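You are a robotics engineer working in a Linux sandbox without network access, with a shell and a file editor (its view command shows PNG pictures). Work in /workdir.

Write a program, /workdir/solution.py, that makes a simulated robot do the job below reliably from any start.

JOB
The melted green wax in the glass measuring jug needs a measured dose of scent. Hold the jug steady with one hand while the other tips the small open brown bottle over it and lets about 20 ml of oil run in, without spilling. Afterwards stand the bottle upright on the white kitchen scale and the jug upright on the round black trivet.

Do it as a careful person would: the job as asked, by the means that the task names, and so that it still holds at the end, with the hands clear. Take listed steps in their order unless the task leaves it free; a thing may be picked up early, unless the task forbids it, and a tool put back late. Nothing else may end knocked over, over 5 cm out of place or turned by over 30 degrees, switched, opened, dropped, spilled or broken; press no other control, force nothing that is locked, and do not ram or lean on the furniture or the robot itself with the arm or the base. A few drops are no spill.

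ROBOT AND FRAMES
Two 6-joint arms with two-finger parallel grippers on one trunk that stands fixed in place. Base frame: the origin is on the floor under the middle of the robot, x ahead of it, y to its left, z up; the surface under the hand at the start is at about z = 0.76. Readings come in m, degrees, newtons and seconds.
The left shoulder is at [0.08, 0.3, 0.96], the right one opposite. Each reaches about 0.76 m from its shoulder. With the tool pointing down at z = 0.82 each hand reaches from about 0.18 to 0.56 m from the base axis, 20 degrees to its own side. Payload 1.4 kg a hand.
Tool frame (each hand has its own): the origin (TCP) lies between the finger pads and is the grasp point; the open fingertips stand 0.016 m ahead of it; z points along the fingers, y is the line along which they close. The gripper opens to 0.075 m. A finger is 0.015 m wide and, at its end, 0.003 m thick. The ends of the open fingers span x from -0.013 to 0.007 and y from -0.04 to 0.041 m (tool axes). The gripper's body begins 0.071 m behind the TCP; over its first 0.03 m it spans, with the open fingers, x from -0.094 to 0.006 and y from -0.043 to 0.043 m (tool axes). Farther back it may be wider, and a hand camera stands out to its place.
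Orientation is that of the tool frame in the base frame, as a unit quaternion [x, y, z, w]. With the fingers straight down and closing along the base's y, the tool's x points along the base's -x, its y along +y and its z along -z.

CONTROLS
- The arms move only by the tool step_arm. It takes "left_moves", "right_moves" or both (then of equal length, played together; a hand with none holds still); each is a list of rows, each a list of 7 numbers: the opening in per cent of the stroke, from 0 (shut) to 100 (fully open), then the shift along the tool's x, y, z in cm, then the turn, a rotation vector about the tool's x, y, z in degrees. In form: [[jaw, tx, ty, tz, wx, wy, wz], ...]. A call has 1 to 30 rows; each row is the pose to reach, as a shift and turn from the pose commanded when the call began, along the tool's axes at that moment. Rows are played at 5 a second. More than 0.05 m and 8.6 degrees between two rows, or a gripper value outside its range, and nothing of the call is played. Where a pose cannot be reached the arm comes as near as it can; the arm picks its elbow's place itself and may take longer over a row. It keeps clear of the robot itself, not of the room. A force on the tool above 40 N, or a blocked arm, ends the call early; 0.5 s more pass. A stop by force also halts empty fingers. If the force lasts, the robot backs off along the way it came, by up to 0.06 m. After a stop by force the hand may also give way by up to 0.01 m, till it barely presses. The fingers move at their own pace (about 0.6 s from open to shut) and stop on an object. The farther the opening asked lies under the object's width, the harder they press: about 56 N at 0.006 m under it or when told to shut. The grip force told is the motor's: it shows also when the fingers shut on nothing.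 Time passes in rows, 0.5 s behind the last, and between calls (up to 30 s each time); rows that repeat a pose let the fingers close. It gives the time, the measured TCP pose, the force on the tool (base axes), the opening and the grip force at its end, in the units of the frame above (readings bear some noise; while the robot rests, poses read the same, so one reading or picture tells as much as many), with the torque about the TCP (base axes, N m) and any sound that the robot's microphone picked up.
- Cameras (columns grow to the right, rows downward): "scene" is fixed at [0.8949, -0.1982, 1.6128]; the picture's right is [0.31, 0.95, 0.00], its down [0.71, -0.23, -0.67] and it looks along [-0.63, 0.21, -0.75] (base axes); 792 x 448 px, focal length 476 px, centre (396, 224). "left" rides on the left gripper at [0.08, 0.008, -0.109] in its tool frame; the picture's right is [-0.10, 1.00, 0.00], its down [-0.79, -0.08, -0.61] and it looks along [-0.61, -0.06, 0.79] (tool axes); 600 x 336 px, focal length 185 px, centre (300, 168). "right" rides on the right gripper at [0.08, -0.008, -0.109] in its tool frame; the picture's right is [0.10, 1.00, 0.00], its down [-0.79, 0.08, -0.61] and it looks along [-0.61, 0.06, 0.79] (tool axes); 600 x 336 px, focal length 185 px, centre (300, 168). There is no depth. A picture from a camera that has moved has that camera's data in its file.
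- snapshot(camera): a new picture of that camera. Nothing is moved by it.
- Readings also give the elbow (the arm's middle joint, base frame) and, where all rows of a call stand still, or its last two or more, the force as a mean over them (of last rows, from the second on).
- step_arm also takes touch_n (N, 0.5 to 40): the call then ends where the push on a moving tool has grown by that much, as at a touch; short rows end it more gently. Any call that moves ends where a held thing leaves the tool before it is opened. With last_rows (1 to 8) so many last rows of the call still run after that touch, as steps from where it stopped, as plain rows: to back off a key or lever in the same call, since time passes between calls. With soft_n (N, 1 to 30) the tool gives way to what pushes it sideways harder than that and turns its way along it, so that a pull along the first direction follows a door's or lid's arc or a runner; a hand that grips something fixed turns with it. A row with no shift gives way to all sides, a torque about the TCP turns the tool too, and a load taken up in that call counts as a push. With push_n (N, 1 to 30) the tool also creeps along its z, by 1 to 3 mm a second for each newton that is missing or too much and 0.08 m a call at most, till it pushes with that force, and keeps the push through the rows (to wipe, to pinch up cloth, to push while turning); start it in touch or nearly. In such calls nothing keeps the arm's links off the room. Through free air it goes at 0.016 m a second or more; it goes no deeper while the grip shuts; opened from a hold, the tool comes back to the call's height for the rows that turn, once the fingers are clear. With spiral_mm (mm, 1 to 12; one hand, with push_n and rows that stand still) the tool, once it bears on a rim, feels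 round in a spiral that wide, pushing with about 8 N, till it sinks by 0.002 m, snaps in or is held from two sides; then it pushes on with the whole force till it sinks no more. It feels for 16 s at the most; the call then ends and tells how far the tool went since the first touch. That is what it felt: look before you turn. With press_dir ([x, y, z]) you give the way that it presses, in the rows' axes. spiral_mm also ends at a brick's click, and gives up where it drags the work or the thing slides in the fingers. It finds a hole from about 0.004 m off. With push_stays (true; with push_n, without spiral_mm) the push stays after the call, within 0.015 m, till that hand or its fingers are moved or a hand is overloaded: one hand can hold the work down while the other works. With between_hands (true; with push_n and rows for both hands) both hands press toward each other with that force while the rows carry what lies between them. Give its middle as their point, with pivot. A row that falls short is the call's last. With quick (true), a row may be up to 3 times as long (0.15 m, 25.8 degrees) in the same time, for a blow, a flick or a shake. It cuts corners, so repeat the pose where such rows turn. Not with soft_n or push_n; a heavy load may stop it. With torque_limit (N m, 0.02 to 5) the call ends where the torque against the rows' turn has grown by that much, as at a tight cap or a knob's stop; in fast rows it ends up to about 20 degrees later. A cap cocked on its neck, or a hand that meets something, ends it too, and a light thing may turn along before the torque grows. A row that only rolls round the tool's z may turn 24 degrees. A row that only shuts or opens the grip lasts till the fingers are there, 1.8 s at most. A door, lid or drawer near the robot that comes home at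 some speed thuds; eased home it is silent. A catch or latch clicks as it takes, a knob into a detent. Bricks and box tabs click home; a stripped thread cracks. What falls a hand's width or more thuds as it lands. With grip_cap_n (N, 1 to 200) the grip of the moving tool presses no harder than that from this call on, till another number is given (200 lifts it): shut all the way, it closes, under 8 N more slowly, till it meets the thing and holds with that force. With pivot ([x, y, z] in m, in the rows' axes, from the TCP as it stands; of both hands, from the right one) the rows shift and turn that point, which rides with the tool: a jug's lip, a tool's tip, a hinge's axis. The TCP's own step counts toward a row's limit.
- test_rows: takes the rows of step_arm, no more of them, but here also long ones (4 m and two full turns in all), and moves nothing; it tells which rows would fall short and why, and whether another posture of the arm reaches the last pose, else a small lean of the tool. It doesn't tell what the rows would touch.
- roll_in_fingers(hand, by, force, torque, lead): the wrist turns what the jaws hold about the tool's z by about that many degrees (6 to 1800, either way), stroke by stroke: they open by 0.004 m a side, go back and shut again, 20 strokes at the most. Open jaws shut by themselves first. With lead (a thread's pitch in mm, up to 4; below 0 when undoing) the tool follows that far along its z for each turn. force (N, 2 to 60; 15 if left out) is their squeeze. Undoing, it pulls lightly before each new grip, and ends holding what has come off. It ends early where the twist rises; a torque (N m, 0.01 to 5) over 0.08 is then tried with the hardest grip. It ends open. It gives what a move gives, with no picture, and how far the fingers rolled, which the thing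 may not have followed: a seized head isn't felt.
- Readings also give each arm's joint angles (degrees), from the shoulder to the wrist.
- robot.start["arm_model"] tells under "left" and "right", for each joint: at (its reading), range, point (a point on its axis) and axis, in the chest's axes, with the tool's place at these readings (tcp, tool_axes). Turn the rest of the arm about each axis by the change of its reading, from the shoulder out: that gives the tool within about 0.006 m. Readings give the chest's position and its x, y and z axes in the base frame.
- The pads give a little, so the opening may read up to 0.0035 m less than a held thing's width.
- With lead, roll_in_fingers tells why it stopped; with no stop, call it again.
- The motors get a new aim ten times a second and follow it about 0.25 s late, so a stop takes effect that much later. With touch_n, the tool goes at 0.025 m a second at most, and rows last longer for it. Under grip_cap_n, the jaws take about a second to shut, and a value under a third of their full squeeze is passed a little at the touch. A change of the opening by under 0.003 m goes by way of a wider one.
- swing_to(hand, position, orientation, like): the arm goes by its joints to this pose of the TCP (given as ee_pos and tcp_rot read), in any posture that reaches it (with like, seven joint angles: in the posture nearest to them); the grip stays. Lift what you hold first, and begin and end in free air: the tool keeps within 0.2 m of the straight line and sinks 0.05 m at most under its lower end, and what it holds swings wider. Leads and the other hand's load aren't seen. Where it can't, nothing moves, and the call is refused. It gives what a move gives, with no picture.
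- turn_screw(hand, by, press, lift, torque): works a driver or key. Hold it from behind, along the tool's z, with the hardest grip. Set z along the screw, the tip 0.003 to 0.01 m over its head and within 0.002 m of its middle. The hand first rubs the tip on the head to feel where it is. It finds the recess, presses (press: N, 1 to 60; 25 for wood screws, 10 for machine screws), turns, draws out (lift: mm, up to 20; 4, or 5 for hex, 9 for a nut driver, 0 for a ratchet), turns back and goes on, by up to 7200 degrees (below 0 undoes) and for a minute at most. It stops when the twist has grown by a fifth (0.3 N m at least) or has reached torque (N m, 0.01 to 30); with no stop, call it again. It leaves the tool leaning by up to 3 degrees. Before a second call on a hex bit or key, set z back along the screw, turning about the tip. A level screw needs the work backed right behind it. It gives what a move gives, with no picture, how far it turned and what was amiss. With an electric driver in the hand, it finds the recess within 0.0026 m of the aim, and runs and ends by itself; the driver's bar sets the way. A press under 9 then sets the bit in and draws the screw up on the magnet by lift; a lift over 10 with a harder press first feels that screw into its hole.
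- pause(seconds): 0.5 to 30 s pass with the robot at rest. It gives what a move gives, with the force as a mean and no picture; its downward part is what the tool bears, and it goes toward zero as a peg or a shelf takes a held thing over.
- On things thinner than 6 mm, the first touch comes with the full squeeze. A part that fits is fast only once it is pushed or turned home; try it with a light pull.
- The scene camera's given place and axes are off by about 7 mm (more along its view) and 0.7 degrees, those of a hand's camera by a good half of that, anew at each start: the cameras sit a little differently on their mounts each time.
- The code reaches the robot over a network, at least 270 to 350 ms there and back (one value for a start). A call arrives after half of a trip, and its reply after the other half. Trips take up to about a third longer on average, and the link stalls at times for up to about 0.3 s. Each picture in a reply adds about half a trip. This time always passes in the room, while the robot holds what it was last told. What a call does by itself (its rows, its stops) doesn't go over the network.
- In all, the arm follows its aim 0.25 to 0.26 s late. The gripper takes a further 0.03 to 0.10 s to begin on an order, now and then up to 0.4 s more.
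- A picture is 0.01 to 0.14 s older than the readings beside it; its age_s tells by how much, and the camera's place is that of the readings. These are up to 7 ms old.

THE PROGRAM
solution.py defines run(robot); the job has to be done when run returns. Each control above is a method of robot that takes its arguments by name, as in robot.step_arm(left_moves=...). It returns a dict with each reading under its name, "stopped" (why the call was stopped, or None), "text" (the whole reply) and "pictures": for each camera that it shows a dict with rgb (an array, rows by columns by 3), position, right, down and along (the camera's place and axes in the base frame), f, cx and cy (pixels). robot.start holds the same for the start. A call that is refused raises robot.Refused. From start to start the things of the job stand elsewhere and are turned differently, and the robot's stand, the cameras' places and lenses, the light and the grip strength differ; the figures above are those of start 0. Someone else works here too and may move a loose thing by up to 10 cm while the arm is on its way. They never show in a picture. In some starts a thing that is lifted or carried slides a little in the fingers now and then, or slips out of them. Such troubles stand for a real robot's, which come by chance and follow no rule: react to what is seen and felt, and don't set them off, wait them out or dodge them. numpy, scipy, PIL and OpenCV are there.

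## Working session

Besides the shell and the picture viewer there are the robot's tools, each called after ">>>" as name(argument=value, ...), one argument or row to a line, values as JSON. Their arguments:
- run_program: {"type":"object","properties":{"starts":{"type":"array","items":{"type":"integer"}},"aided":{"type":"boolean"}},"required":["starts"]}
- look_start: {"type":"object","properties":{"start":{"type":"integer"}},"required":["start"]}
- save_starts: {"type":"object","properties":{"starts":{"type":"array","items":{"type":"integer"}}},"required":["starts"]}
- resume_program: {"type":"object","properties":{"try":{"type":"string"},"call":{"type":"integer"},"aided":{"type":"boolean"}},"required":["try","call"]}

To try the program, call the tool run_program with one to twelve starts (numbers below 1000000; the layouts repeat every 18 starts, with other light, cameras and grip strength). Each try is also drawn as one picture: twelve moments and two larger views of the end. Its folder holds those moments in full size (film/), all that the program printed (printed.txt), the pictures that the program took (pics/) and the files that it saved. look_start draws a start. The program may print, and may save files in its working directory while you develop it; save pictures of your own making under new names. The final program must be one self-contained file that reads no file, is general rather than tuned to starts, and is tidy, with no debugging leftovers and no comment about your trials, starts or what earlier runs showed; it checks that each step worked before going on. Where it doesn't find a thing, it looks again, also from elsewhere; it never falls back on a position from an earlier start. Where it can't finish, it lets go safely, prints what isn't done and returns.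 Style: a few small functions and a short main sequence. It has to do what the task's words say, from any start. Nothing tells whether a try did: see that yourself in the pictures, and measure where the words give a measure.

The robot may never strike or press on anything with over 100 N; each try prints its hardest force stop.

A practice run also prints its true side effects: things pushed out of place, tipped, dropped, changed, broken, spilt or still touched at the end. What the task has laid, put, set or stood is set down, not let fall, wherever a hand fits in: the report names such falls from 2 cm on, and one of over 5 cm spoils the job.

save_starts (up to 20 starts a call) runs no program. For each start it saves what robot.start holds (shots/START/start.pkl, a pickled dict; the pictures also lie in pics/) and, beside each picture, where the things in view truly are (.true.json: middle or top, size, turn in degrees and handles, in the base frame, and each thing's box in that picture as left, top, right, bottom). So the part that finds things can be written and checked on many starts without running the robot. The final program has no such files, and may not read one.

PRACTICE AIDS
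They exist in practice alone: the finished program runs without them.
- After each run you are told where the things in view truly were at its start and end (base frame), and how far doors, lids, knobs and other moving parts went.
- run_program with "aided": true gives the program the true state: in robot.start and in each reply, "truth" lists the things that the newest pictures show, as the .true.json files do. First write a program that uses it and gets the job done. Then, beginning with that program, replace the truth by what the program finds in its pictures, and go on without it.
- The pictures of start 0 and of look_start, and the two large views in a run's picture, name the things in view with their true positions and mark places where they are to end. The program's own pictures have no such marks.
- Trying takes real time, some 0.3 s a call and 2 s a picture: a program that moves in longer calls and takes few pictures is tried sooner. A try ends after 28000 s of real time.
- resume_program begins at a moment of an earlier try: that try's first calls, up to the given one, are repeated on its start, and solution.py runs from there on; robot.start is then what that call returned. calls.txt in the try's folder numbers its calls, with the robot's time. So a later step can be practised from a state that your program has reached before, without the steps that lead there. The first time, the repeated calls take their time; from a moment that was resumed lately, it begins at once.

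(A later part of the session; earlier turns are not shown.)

View /tmp/m0.png

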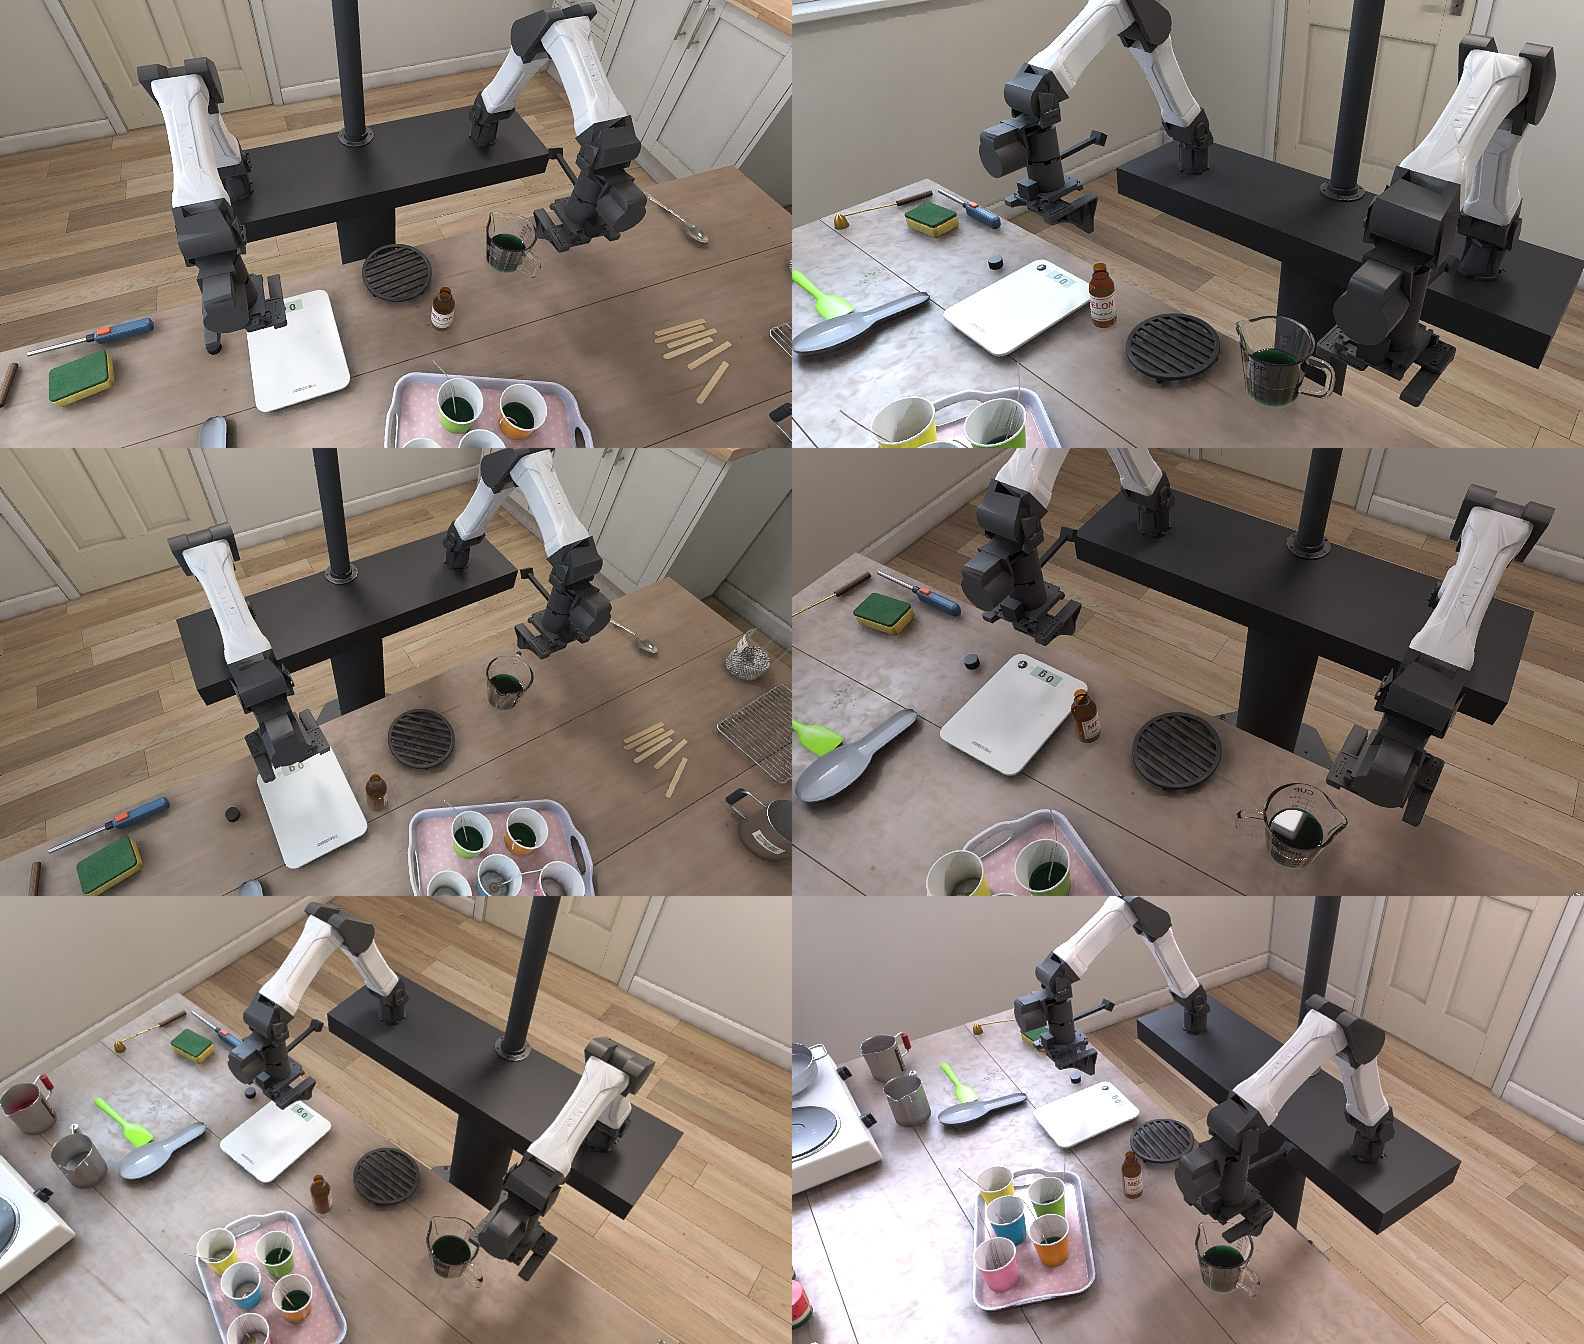

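View /tmp/m1.png

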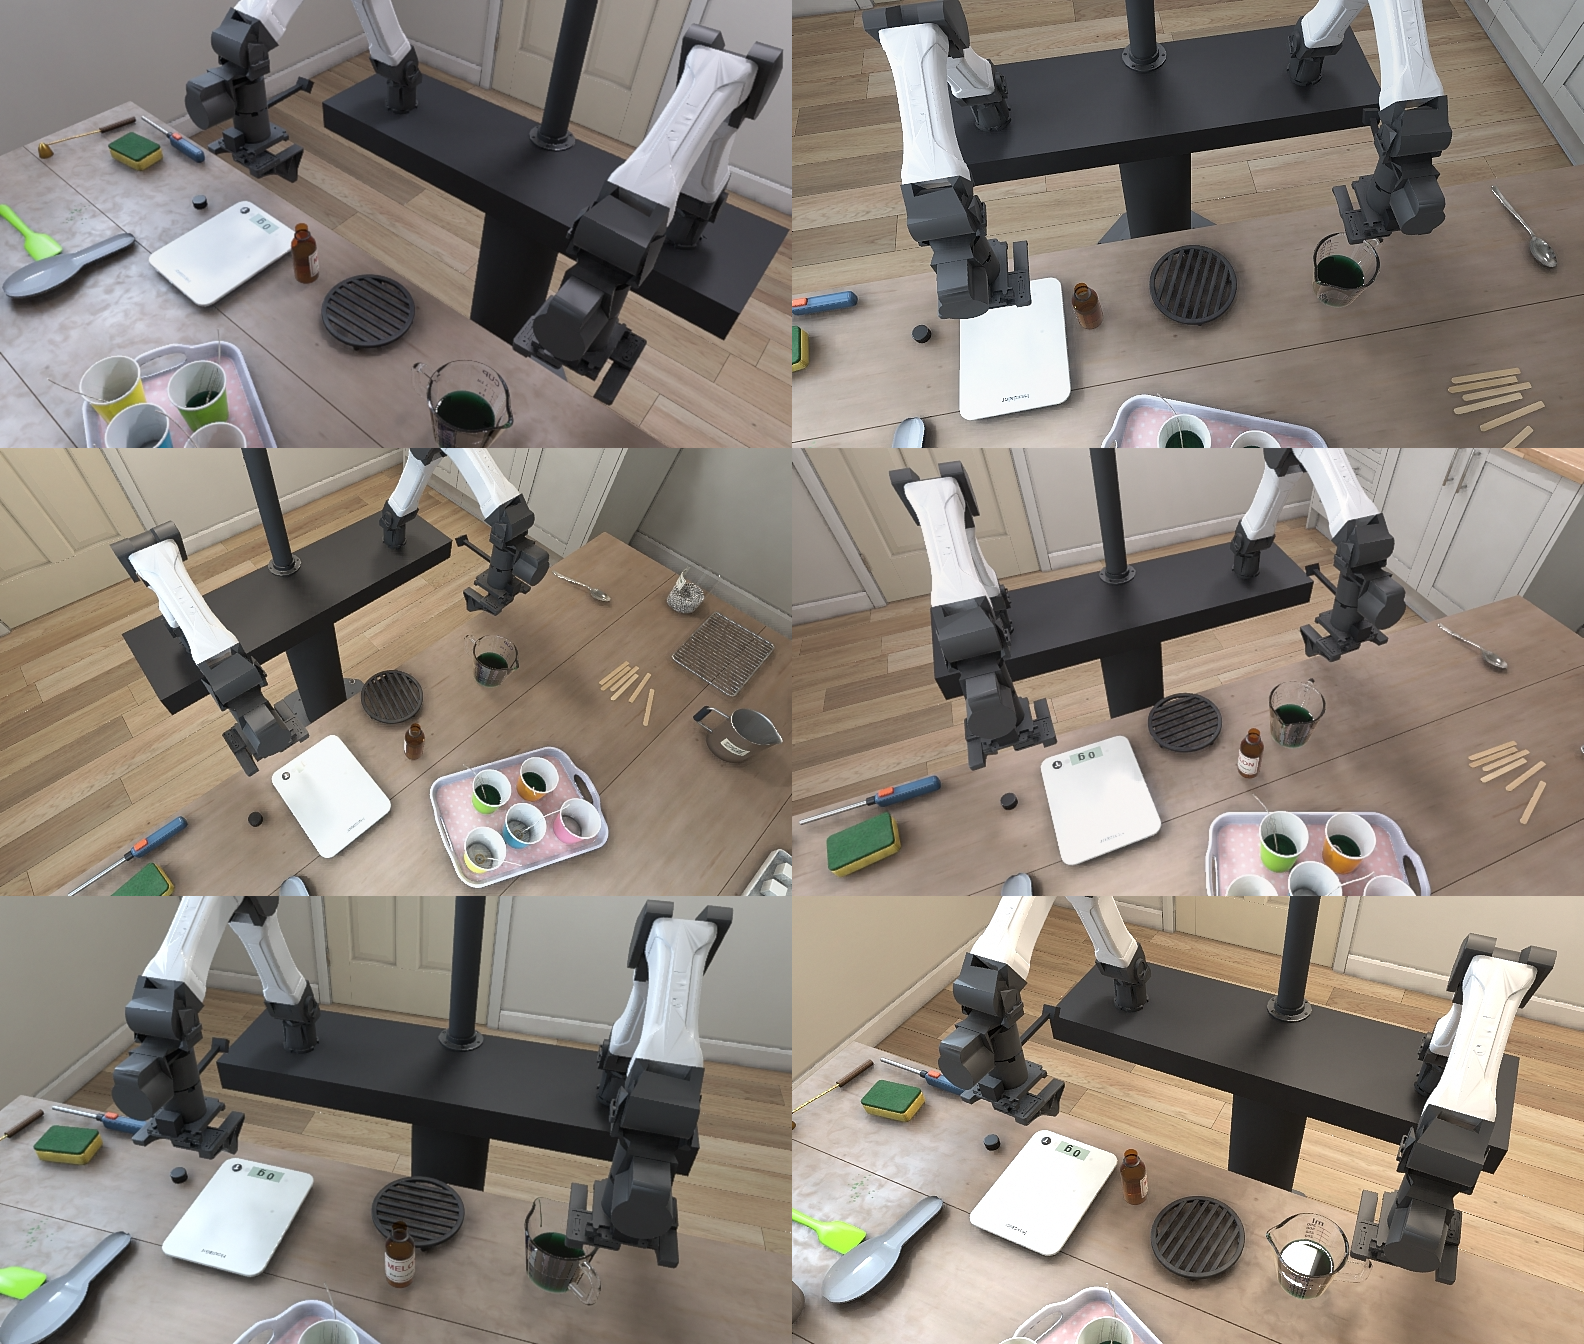

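View /tmp/m2.png

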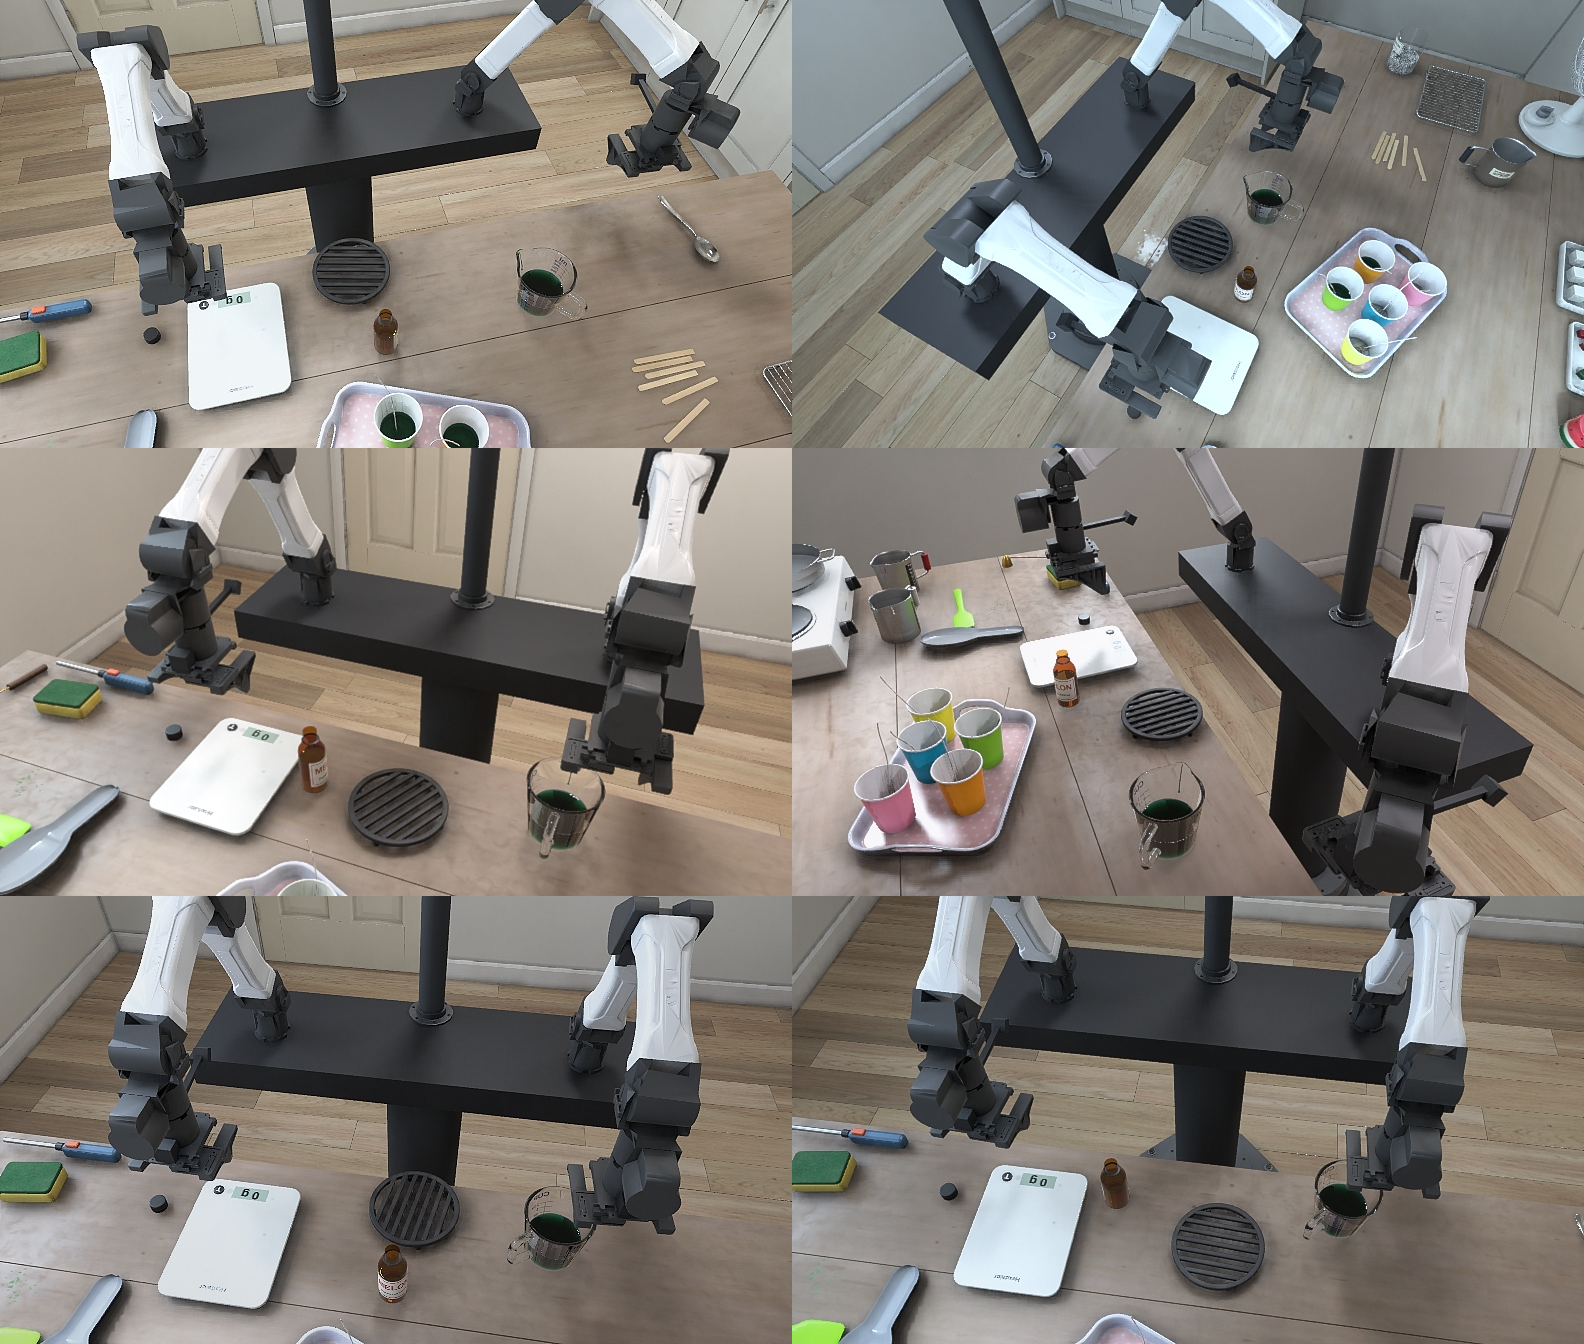

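```bash
cd /workdir; python3 -c "
from PIL import Image
import json
W=Image.new('RGB',(1500,1000))
i=0
for s in [1,3,10,14,15,16]:
    T={t['name']:t for t in json.load(open(f'shots/{s}/pics/000_scene.true.json'))['things'] if 'box' in t}
    im=Image.open(f'shots/{s}/pics/000_scene.png')
    b=T['glass measuring jug']['box']; cx,cy=(b[0]+b[2])//2,(b[1]+b[3])//2
    W.paste(im.crop((cx-60,cy-60,cx+60,cy+60)).resize((500,500),Image.BICUBIC),((i%3)*500,(i//3)*500)); i+=1
W.save('/tmp/a.png')
W=Image.new('RGB',(1800,336*3))
for i,s in enumerate([1,2,3,5,7,10,11,14,17]):
    W.paste(Image.open(f'shots/{s}/pics/000_left.png'),((i%3)*600,(i//3)*336))
W.save('/tmp/b.png')
"
```

```text
(no output)
```

View /tmp/a.png

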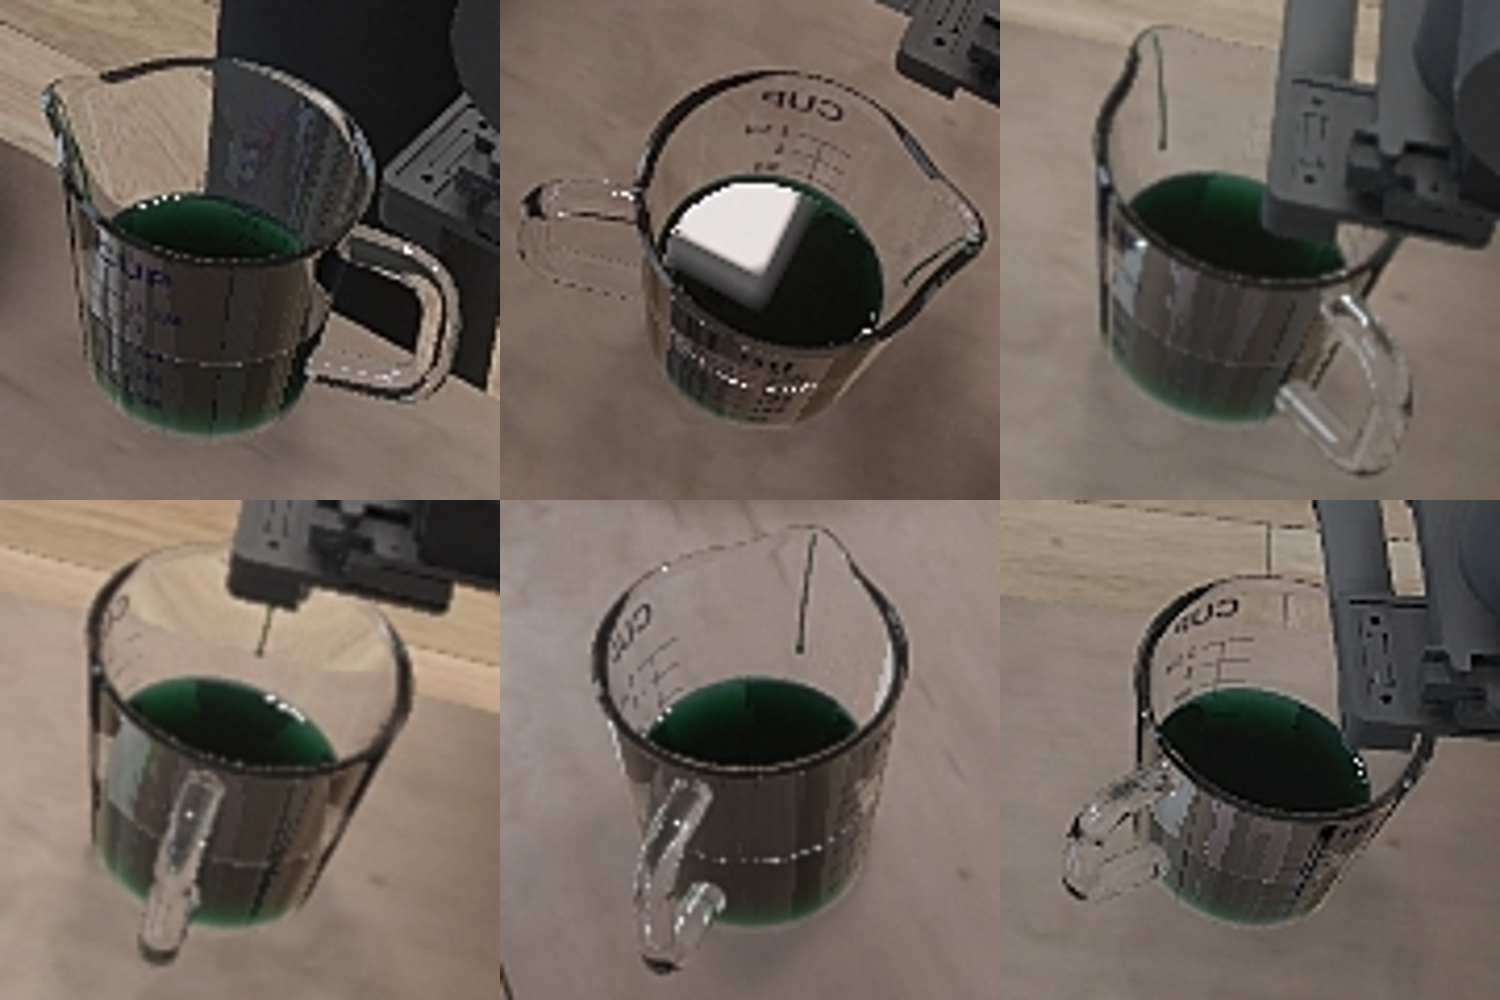

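View /tmp/b.png

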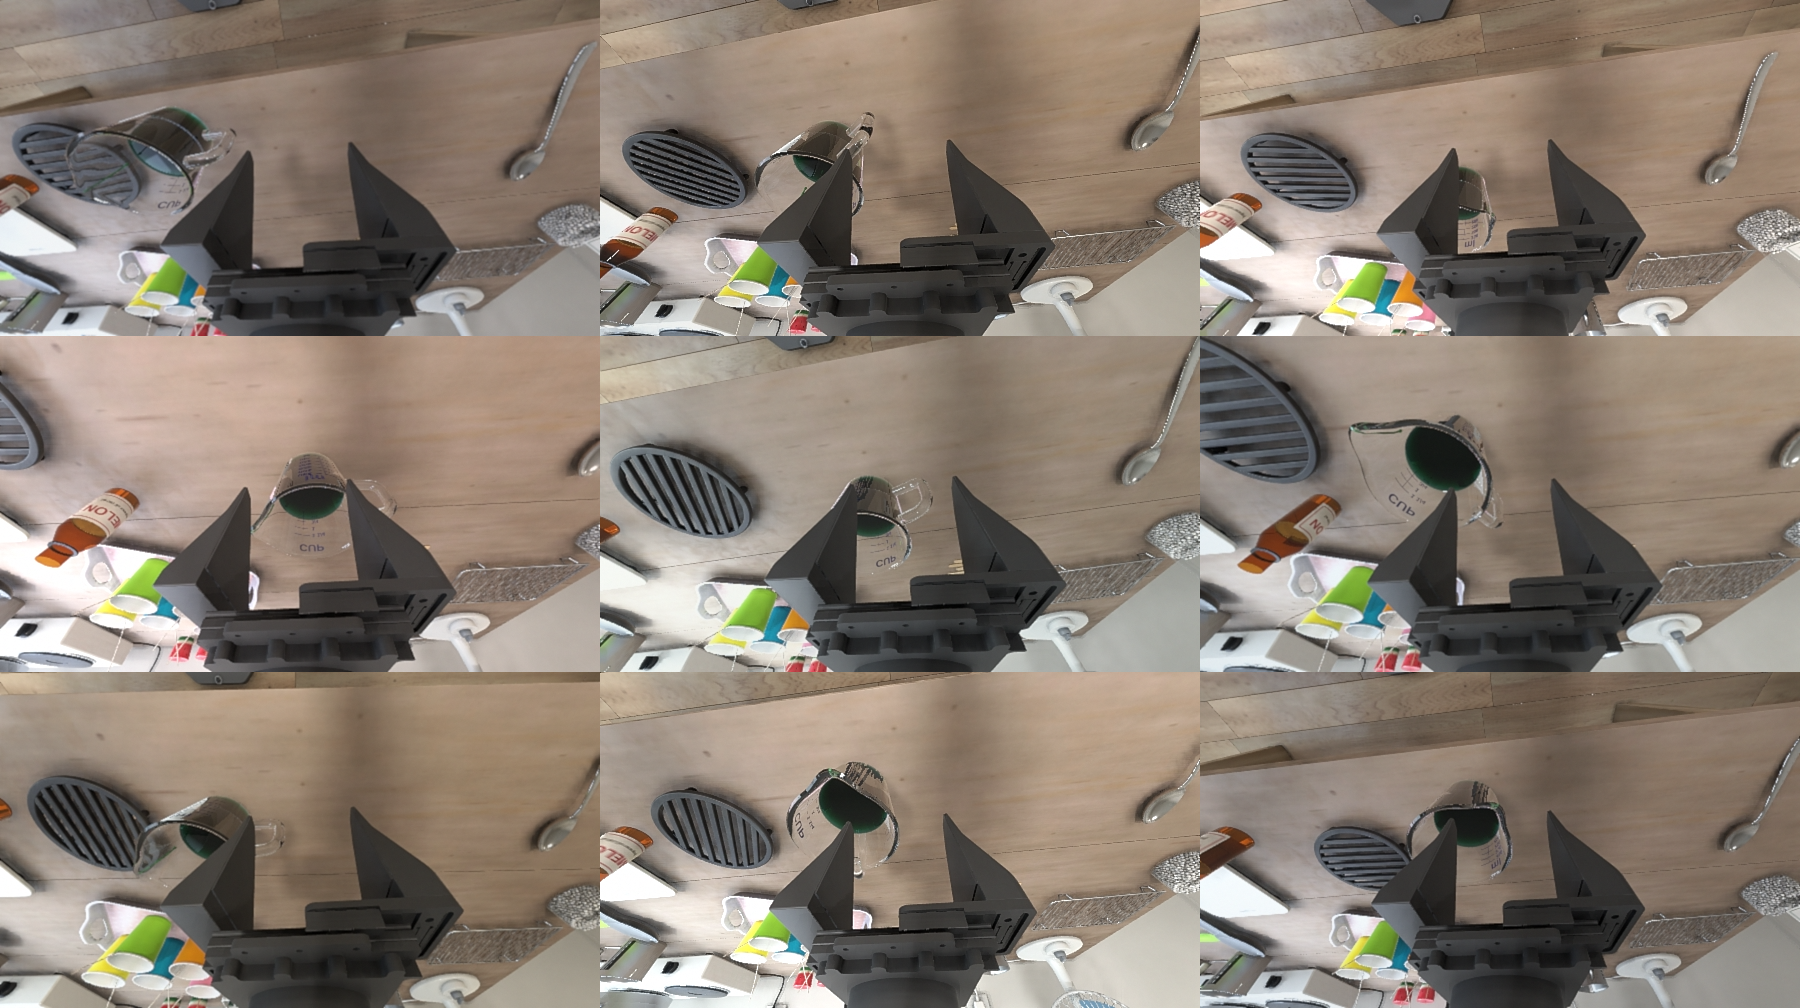

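```bash
mkdir -p /workdir/dev && cd /workdir/dev && cat > kin.py <<'EOF'
import numpy as np, pickle
from scipy.spatial.transform import Rotation as Rot
from scipy.optimize import least_squares
DOWN=np.diag([-1.,1.,-1.])
def Rz(d): return Rot.from_euler('z',d,degrees=True).as_matrix()
def Ry(d): return Rot.from_euler('y',d,degrees=True).as_matrix()
def Rx(d): return Rot.from_euler('x',d,degrees=True).as_matrix()
def att(heading,pitch,roll=0): return Rz(heading)@Ry(-pitch)@DOWN@Rz(roll)
class Model:
    def __init__(s,start,side):
        m=start['arm_model'][side]; k=[0,1,3,4,5,6]
        s.at=np.array(m['at'])[k]; s.ax=np.array(m['axis'])[k]; s.ax/=np.linalg.norm(s.ax,axis=1)[:,None]
        c=np.array(start['chest position']); s.pt=np.array(m['point'])[k]+c
        s.rng=np.array(m['range'])[k]; s.tcp=np.array(m['tcp'])+c; s.R=Rot.from_matrix(np.array(m['tool_axes']).T).as_matrix()
    def fk(s,q,full=False):
        R=np.eye(3); t=np.zeros(3); pts=[];axs=[]
        for a,p,d in zip(s.ax,s.pt,np.radians(q-s.at)):
            pts.append(R@p+t); axs.append(R@a)
            K=np.array([[0,-a[2],a[1]],[a[2],0,-a[0]],[-a[1],a[0],0]])
            r=np.eye(3)+np.sin(d)*K+(1-np.cos(d))*K@K
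            t=t+R@(p-r@p); R=R@r
        if full: return R@s.tcp+t,R@s.R,np.array(pts),np.array(axs)
        return R@s.tcp+t,R@s.R
    def ik(s,p,R,q0=None):
        q=(s.at if q0 is None else q0).copy()
        for i in range(60):
            P,Q,pts,axs=s.fk(q,True)
            e=np.r_[p-P,0.2*Rot.from_matrix(R@Q.T).as_rotvec()]
            if np.linalg.norm(e)<1e-4: break
            J=np.vstack([np.cross(axs,P-pts).T,0.2*axs.T])
            d=np.degrees(J.T@np.linalg.solve(J@J.T+1e-4*np.eye(6),e))
            q=q+d*min(1,20/np.abs(d).max())
            q[2]=np.clip(q[2],2,178)
        q=(q-s.rng.mean(1)+180)%360-180+s.rng.mean(1)
        m=min((q-s.rng[:,0]).min(),(s.rng[:,1]-q).min()) if np.linalg.norm(e)<1e-3 else -99
        return q,m
if __name__=='__main__':
    np.set_printoptions(precision=3,suppress=True,linewidth=200)
    st=pickle.load(open('/workdir/shots/0/start.pkl','rb'))
    M=Model(st,'right')
    print(M.fk(M.at))
    for xy in [(0.424,-0.11),(0.452,-0.173),(0.463,0.037),(0.565,-0.051),(0.528,0.076),(0.448,-0.25),(0.548,-0.3)]:
        h=np.degrees(np.arctan2(xy[1]+0.3,xy[0]-0.06))
        for a in [45,60,75,90]:
            print(xy,round(h),a,*M.ik(np.array([*xy,0.82]),att(h,a)))
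    M=Model(st,'left')
    for z in [0.9,0.95,1.0,1.05]:
        for x in [0.35,0.42,0.5,0.58]:
            print(z,x,[ (a,int(M.ik(np.array([x,0.25,z]),att(0,a))[1])) for a in [-30,-20,-10,0,10,20,30]])
EOF
python3 kin.py
```

```text
(array([ 0.394, -0.302,  0.885]), array([[-1.   , -0.001, -0.015],
       [-0.001,  1.   , -0.006],
       [ 0.015, -0.006, -1.   ]]))
(0.424, -0.11) 28 45 [ 27.532  18.746 133.583 -17.325  89.982  -0.024] 41.41714120256222
(0.424, -0.11) 28 60 [ 27.531  21.338 146.962 -48.297  89.976  -0.019] 28.03837544990239
(0.424, -0.11) 28 75 [ 27.527  35.029 154.561 -84.588  89.968  -0.011] 3.4120634693345266
(0.424, -0.11) 28 90 [  27.525   56.304  153.411 -119.712   89.964   -0.002] -31.711535195441854
(0.452, -0.173) 18 45 [ 17.923  18.989 133.211 -17.194  89.984  -0.022] 41.789422127963576
(0.452, -0.173) 18 60 [ 17.921  21.527 146.604 -48.128  89.977  -0.018] 28.395594628387244
(0.452, -0.173) 18 75 [ 17.917  35.067 154.219 -84.283  89.97   -0.011] 3.716894491864849
(0.452, -0.173) 18 90 [  17.915   56.17   153.115 -119.281   89.967   -0.002] -31.28142977901787
(0.463, 0.037) 40 45 [ 39.882  37.834 101.731  -4.565  89.989  -0.018] 73.26909933396342
(0.463, 0.037) 40 60 [ 39.874  36.64  117.285 -33.931  89.981  -0.016] 54.069278574323704
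(0.463, 0.037) 40 75 [ 39.878  42.769 126.31  -64.079  89.979  -0.009] 23.921247578891553
(0.463, 0.037) 40 90 [ 39.876  55.005 127.608 -92.609  89.976  -0.002] -4.609065480126944
(0.565, -0.051) 26 45 [26.228 44.791 89.044  1.168 89.99  -0.016] 73.20886275897428
(0.565, -0.051) 26 60 [ 26.226  42.248 106.161 -28.41   89.986  -0.013] 59.589976586895375
(0.565, -0.051) 26 75 [ 26.224  46.781 115.963 -57.741  89.982  -0.008] 30.259052223308174
(0.565, -0.051) 26 90 [ 26.223  57.229 117.853 -85.083  89.98   -0.002] 2.917101301167463
(0.528, 0.076) 39 45 [38.761 52.592 74.382  8.026 89.991 -0.016] 65.40758023728586
(0.528, 0.076) 39 60 [ 38.76   48.307  94.072 -22.38   89.987  -0.012] 65.62037556572639
(0.528, 0.076) 39 75 [ 38.758  51.363 104.939 -51.299  89.983  -0.008] 36.701111636857576
(0.528, 0.076) 39 90 [ 38.757  60.348 107.402 -77.746  89.981  -0.002] 10.253993919479768
(0.448, -0.25) 7 45 [  7.316  15.508 138.349 -18.85   89.985  -0.022] 36.65097802028251
(0.448, -0.25) 7 60 [  7.313  18.863 151.593 -50.45   89.977  -0.018] 23.407478719873495
(0.448, -0.25) 7 75 [  7.309  34.775 158.998 -88.771  89.97   -0.011] -0.7705021083153696
(0.448, -0.25) 7 90 [   7.306   58.499  157.178 -125.679   89.967   -0.002] -37.67880384781624
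(0.548, -0.3) 0 45 [ -0.018  31.468 112.917  -9.382  89.991  -0.016] 62.08258139389733
(0.548, -0.3) 0 60 [ -0.02   31.477 127.456 -38.93   89.986  -0.013] 47.54431555179707
(0.548, -0.3) 0 75 [ -0.022  39.424 135.922 -70.345  89.982  -0.008] 17.65474801738968
(0.548, -0.3) 0 90 [  -0.023   53.848  136.592 -100.437   89.98    -0.002] -12.436633903030739
0.9 0.35 [(-30, -4), (-20, 6), (-10, 17), (0, 28), (10, 39), (20, 50), (30, 41)]
0.9 0.42 [(-30, -32), (-20, -7), (-10, 7), (0, 21), (10, 35), (20, 49), (30, 55)]
0.9 0.5 [(-30, -99), (-20, -99), (-10, -99), (0, 5), (10, 25), (20, 42), (30, 58)]
0.9 0.58 [(-30, -99), (-20, -99), (-10, -99), (0, -99), (10, -99), (20, 26), (30, 48)]
0.95 0.35 [(-30, -14), (-20, -3), (-10, 6), (0, 17), (10, 28), (20, 38), (30, 49)]
0.95 0.42 [(-30, -99), (-20, -20), (-10, -3), (0, 10), (10, 24), (20, 37), (30, 51)]
0.95 0.5 [(-30, -99), (-20, -99), (-10, -99), (0, -99), (10, 13), (20, 31), (30, 47)]
0.95 0.58 [(-30, -99), (-20, -99), (-10, -99), (0, -99), (10, -99), (20, 5), (30, 37)]
1.0 0.35 [(-30, -25), (-20, -15), (-10, -4), (0, 6), (10, 16), (20, 27), (30, 38)]
1.0 0.42 [(-30, -99), (-20, -99), (-10, -18), (0, -1), (10, 12), (20, 26), (30, 39)]
1.0 0.5 [(-30, -99), (-20, -99), (-10, -99), (0, -99), (10, -3), (20, 19), (30, 36)]
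1.0 0.58 [(-30, -99), (-20, -99), (-10, -99), (0, -99), (10, -99), (20, -99), (30, 23)]
1.05 0.35 [(-30, -43), (-20, -29), (-10, -17), (0, -6), (10, 4), (20, 16), (30, 27)]
1.05 0.42 [(-30, -99), (-20, -99), (-10, -99), (0, -18), (10, 0), (20, 14), (30, 28)]
1.05 0.5 [(-30, -99), (-20, -99), (-10, -99), (0, -99), (10, -99), (20, 2), (30, 23)]
1.05 0.58 [(-30, -99), (-20, -99), (-10, -99), (0, -99), (10, -99), (20, -99), (30, -99)]
```

```bash
cd /workdir/dev && cat > mot.py <<'EOF'
import numpy as np, pickle
from scipy.spatial.transform import Rotation as Rot
from kin import *
class Rig:
    def __init__(s,robot):
        s.r=robot; s.last=robot.start; s.jaw={'left':100,'right':100}; s.log=[]
    def pose(s,h):
        return np.array(s.last[h+'_ee_pos']),Rot.from_quat(s.last[h+'_tcp_rot']).as_matrix()
    def keep(s,rep,tag=''):
        if 'left_ee_pos' in rep: s.last=rep
        s.log.append((tag,rep)); return rep
    def rows(s,h,p,R,n=None,v=0.03,w=6,jaw=None):
        p0,R0=s.pose(h); d=R0.T@(np.array(p)-p0); rv=np.degrees(Rot.from_matrix(R0.T@R).as_rotvec())
        n=n or int(max(2,np.ceil(np.linalg.norm(d)/v),np.ceil(np.linalg.norm(rv)/w)))
        if jaw is not None: s.jaw[h]=jaw
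        return [[s.jaw[h],*(100*d*k/n),*(rv*k/n)] for k in range(1,n+1)]
    def move(s,h,p,R,tag='',n=None,v=0.03,w=6,jaw=None,**kw):
        rep=s.keep(s.r.step_arm(**{h+'_moves':s.rows(h,p,R,n,v,w,jaw)},**kw),tag)
        q,Q=s.pose(h)
        print(tag,h,'t',rep['time_s'],'err',np.round((q-p)*1000,1),np.round(np.degrees(Rot.from_matrix(Q@R.T).as_rotvec()),1),'F',rep[h+'_force'],'w',rep[h+'_grip_width'],rep['stopped'],list(rep['pictures']))
        return rep
    def grip(s,h,jaw,tag='',**kw):
        s.jaw[h]=jaw
        rep=s.keep(s.r.step_arm(**{h+'_moves':[[jaw,0,0,0,0,0,0]]*3},**kw),tag)
        print(tag,h,'grip',rep[h+'_grip_width'],rep[h+'_grasp_force'],rep[h+'_force'],rep['stopped']); return rep
    def snap(s,c,tag=''):
        return s.keep(s.r.snapshot(camera=c),tag)
    def save(s,name='log.pkl'):
        pickle.dump(s.log,open(name,'wb'))
def truth(rep,name):
    for t in rep['truth']:
        if t['name']==name and 'centre' in t: return t
EOF
cat > /workdir/solution.py <<'EOF'
import sys; sys.path.insert(0,'/workdir/dev')
from mot import *
def run(robot):
    g=Rig(robot); g.keep(robot.start,'start')
    print(type(robot.start['truth']), str(robot.start['truth'])[:600])
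    try:
        p,R=g.pose('left'); rep=g.move('left',p+[0,0,0.05],R,'up'); print(rep['text']); print(rep.keys())
        p,R=g.pose('right'); g.move('right',p+[0,0,0.05],R,'up')
        rep=g.snap('left'); print(rep['text']); print(rep.keys())
        J=np.array([0.413,0.156,0.76])
        g.move('left',J+[0.01,0,0.16],att(-20,0),'jug1')
        g.move('left',J+[0.04,-0.01,0.13],att(-20,0),'jug2')
        g.move('left',J+[0.0,0.06,0.13],att(-90,10),'jug3')
        g.move('left',J+[-0.04,0.02,0.14],att(-20,30),'jug4')
        g.move('left',J+[-0.09,0.03,0.10],att(-20,45),'jug5')
        B=np.array([0.462,-0.169,0.76])
        g.move('right',np.array([0.52,-0.3,0.86]),att(0,15),'scale1')
        g.move('right',np.array([0.50,-0.3,0.83]),att(0,0),'scale2')
        g.move('right',B+[-0.08,-0.03,0.15],att(18,30),'bot1')
        g.move('right',B+[-0.07,-0.023,0.10],att(18,55),'bot2')
        g.move('right',B+[-0.05,-0.016,0.08],att(18,60),'bot3')
    finally:
        g.save()
EOF
```

```text
(no output)
```

>>> run_program(
  starts=[1],
  aided=true,
)

```text
start 1: the program ran to its end; ended at 23 s after 13 calls; force stops 0; side effects: none; picture: runs/002_start1/film.png
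truly, at the start (base frame, m): glass measuring jug middle [0.413, 0.156, 0.809], turned -84.0 degrees; fragrance oil bottle middle [0.462, -0.169, 0.816], turned 118.0 degrees; kitchen scale pan top [0.548, -0.3, 0.778], turned -90.0 degrees; trivet top [0.445, -0.03, 0.778], turned -90.0 degrees; kitchen scale tare button middle [0.444, -0.355, 0.779], slid to -0.0 (shut 0.0, open 0.002); kitchen scale middle [0.53, -0.3, 0.769], turned -90.0 degrees; lid middle [0.48, -0.45, 0.768], turned -90.0 degrees; trivet middle [0.445, -0.03, 0.769], turned -90.0 degrees; candle lighter middle [0.395, -0.67, 0.774], turned -90.0 degrees; lighter button middle [0.395, -0.643, 0.79], slid to -0.0 (shut 0.0, open 0.004); spoon middle [0.47, 0.62, 0.769], turned 5.0 degrees; craft stick middle [0.72, 0.435, 0.761], turned -92.0 degrees; craft stick middle [0.732, 0.424, 0.761], turned -91.0 degrees; craft stick middle [0.747, 0.441, 0.761], turned -90.0 degrees; candle wick middle [0.718, -0.066, 0.828]; spoon rest middle [0.725, -0.47, 0.774], turned -6.0 degrees
truly, at the end (base frame, m): glass measuring jug middle [0.413, 0.156, 0.809], turned -84.0 degrees; fragrance oil bottle middle [0.462, -0.169, 0.816], turned 118.0 degrees; kitchen scale pan top [0.548, -0.3, 0.778], turned -90.0 degrees; trivet top [0.445, -0.03, 0.778], turned -90.0 degrees; trivet middle [0.445, -0.03, 0.769], turned -90.0 degrees; kitchen scale middle [0.53, -0.3, 0.769], turned -90.0 degrees; kitchen scale tare button middle [0.444, -0.355, 0.779], slid to -0.0 (shut 0.0, open 0.002); lid middle [0.48, -0.45, 0.768], turned -90.0 degrees; candle wick middle [0.718, -0.066, 0.828]; wicked paper cup middle [0.746, -0.058, 0.804], turned -50.0 degrees; wicked paper cup middle [0.817, -0.149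, 0.804], turned -65.0 degrees; polka dot tray middle [0.803, -0.029, 0.78], turned -112.0 degrees; candle wick middle [0.798, 0.006, 0.836]; wicked paper cup middle [0.787, 0.034, 0.804], turned -10.0 degrees; candle wick middle [0.847, -0.146, 0.842]; spoon rest middle [0.725, -0.47, 0.774], turned -6.0 degrees
truly, parts that move: kitchen scale tare button slides from 0 (shut) to 2 (open) mm: -0 at the start, -0 to -0 on the way, -0 at the end; lighter button slides from 0 (shut) to 4 (open) mm: -0 at the start, -0 to -0 on the way, -0 at the end
 0.102], 'yaw': -90.0}, {'name': 'kitchen scale tare button', 'centre': [0.444, -0.355, 0.779], 'handles': [[0.444, -0.355, 0.781]], '
up left t 1.1 err [-1.4  0.  -4.4] [ 0.   0.8 -0. ] F [-0.9, -0.3, -2.6] w 0.0752 None []
time_s: 1.1
left_ee_pos: [0.3968, 0.2973, 0.9314]
left_tcp_rot: [0.004, 1.0, -0.003, -0.004]
left_force: [-0.9, -0.3, -2.6]
left_wrist_torque: [0.01, -0.04, 0.07]
left_grip_width: 0.0752
left_grasp_force: 0.0
left_joint angles: [0.3, 25.0, 0.0, 85.0, 70.3, 89.7, -0.2]
left_elbow: [0.192, 0.2992, 1.1997]
right_ee_pos: [0.3979, -0.2997, 0.8846]
right_tcp_rot: [-0.004, 1.0, -0.003, 0.002]
right_force: [-0.9, 0.3, -0.1]
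right_wrist_torque: [-0.02, 0.02, -0.01]
right_grip_width: 0.0752
right_grasp_force: 0.0
right_joint angles: [0.2, 26.7, 0.0, 93.3, 59.7, 90.3, -0.3]
right_elbow: [0.2018, -0.3005, 1.1942]
left joints allow a turn about the tool's z of: [120.0, -120.0]
chest position: [0.0001, -0.0001, 0.9599]
chest axes: [[1.0, 0.0, 0.0], [0.0, 1.0, 0.0], [0.0, 0.0, 1.0]]
dict_keys(['stopped', 'text', 'time_s', 'left_ee_pos', 'left_tcp_rot', 'left_force', 'left_wrist_torque', 'left_grip_width', 'left_grasp_force', 'left_joint angles', 'left_elbow', 'right_ee_pos', 'right_tcp_rot', 'right_force', 'right_wrist_torque', 'right_grip_width', 'right_grasp_force', 'right_joint angles', 'right_elbow', "left joints allow a turn about the tool's z of", 'chest position', 'chest axes', 'truth', 'pictures'])
up right t 2.5 err [-1.2 -0.1 -7.2] [-0.   0.9 -0. ] F [-1.4, 0.0, -2.8] w 0.0752 None []
taken
dict_keys(['stopped', 'text', 'taken', 'truth', 'pictures'])
jug1 left t 5.0 err [1.8 1.3 7.1] [-0.4 -1.2  0.1] F [-8.3, 3.4, -2.4] w 0.0752 None []
jug2 left t 6.3 err [-1.5  0.8  1.7] [0.1 0.1 0.1] F [-10.1, 4.5, -1.9] w 0.0752 None []
jug3 left t 9.5 err [ 1.2 -2.8 -7.8] [ 0.8  1.2 -0. ] F [3.9, -1.2, 0.4] w 0.0752 None []
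jug4 left t 13.1 err [-0.9  1.1  3. ] [-0.5 -0.2 -0.3] F [6.1, -1.1, 0.8] w 0.0752 None []
jug5 left t 14.6 err [-0.1  0.5  1.8] [ 0.  -0.4 -0.2] F [0.0, 1.8, 1.8] w 0.0752 None []
scale1 right t 16.5 err [-0.5  0.1 10.1] [-0.2 -0.5  0.3] F [-11.1, -0.3, -0.8] w 0.0752 None []
scale2 right t 18.0 err [4.1 2.5 0.3] [ 0.  -1.3 -0.1] F [2.2, -0.6, 0.8] w 0.0752 None []
bot1 right t 20.0 err [ 0.2 -0.7 -3.4] [0.3 1.6 0. ] F [5.2, 0.9, 1.1] w 0.0752 None []
bot2 right t 21.9 err [ 2.3 -2.2  6.1] [-0.2 -0.8 -0.1] F [0.2, 0.3, 3.2] w 0.0752 None []
bot3 right t 23.2 err [-2.3  0.8 -1.2] [-0.   0.2 -0.1] F [0.2, -0.9, 4.8] w 0.0752 None []
```

```bash
cd /workdir && cat > /workdir/solution.py <<'EOF'
import sys; sys.path.insert(0,'/workdir/dev')
from mot import *
def run(robot):
    g=Rig(robot); g.keep(robot.start,'start')
    def view(h,p,R,tag):
        g.move(h,p,R,tag); g.snap(h,tag)
    try:
        p,R=g.pose('left'); rep=g.move('left',p+[0,0,0.05],R,'up')
        p,R=g.pose('right'); g.move('right',p+[0,0,0.05],R,'up')
        J=np.array([0.413,0.156,0.76])
        view('left',J+[0.01,0,0.16],att(-20,0),'jug1')
        view('left',J+[0.04,-0.01,0.13],att(-20,0),'jug2')
        view('left',J+[0.0,0.06,0.13],att(-90,10),'jug3')
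        view('left',J+[-0.04,0.02,0.14],att(-20,30),'jug4')
        view('left',J+[-0.09,0.03,0.10],att(-20,45),'jug5')
        B=np.array([0.462,-0.169,0.76])
        view('right',np.array([0.52,-0.3,0.86]),att(0,15),'scale1')
        view('right',np.array([0.50,-0.3,0.83]),att(0,0),'scale2')
        view('right',B+[-0.08,-0.03,0.15],att(18,30),'bot1')
        view('right',B+[-0.07,-0.023,0.10],att(18,55),'bot2')
        view('right',B+[-0.05,-0.016,0.08],att(18,60),'bot3')
        view('right',B+[0,0,0.055],att(18,60),'bot4')
        g.snap('scene','bot4')
        g.grip('right',0,'close',grip_cap_n=25); g.snap('right','closed')
    finally:
        g.save()
EOF
cat > dev/mont.py <<'EOF'
import sys,pickle,numpy as np
from PIL import Image,ImageDraw
def mont(ims,out,cols=3,labels=None):
    w=max(i.shape[1] for i in ims);h=max(i.shape[0] for i in ims)
    W=Image.new('RGB',(w*cols,h*((len(ims)+cols-1)//cols)))
    for k,i in enumerate(ims):
        W.paste(Image.fromarray(i),((k%cols)*w,(k//cols)*h))
        if labels: ImageDraw.Draw(W).text(((k%cols)*w+3,(k//cols)*h+3),str(labels[k]),fill=(255,255,0))
    W.save(out)
def pics(run,cam=None):
    import glob
    f=glob.glob(f'/workdir/runs/{run}*/**/log.pkl',recursive=True)[0]
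    return [(t,c,p,r) for t,r in pickle.load(open(f,'rb')) for c,p in r['pictures'].items() if cam is None or c in cam]
EOF
```

```text
(no output)
```

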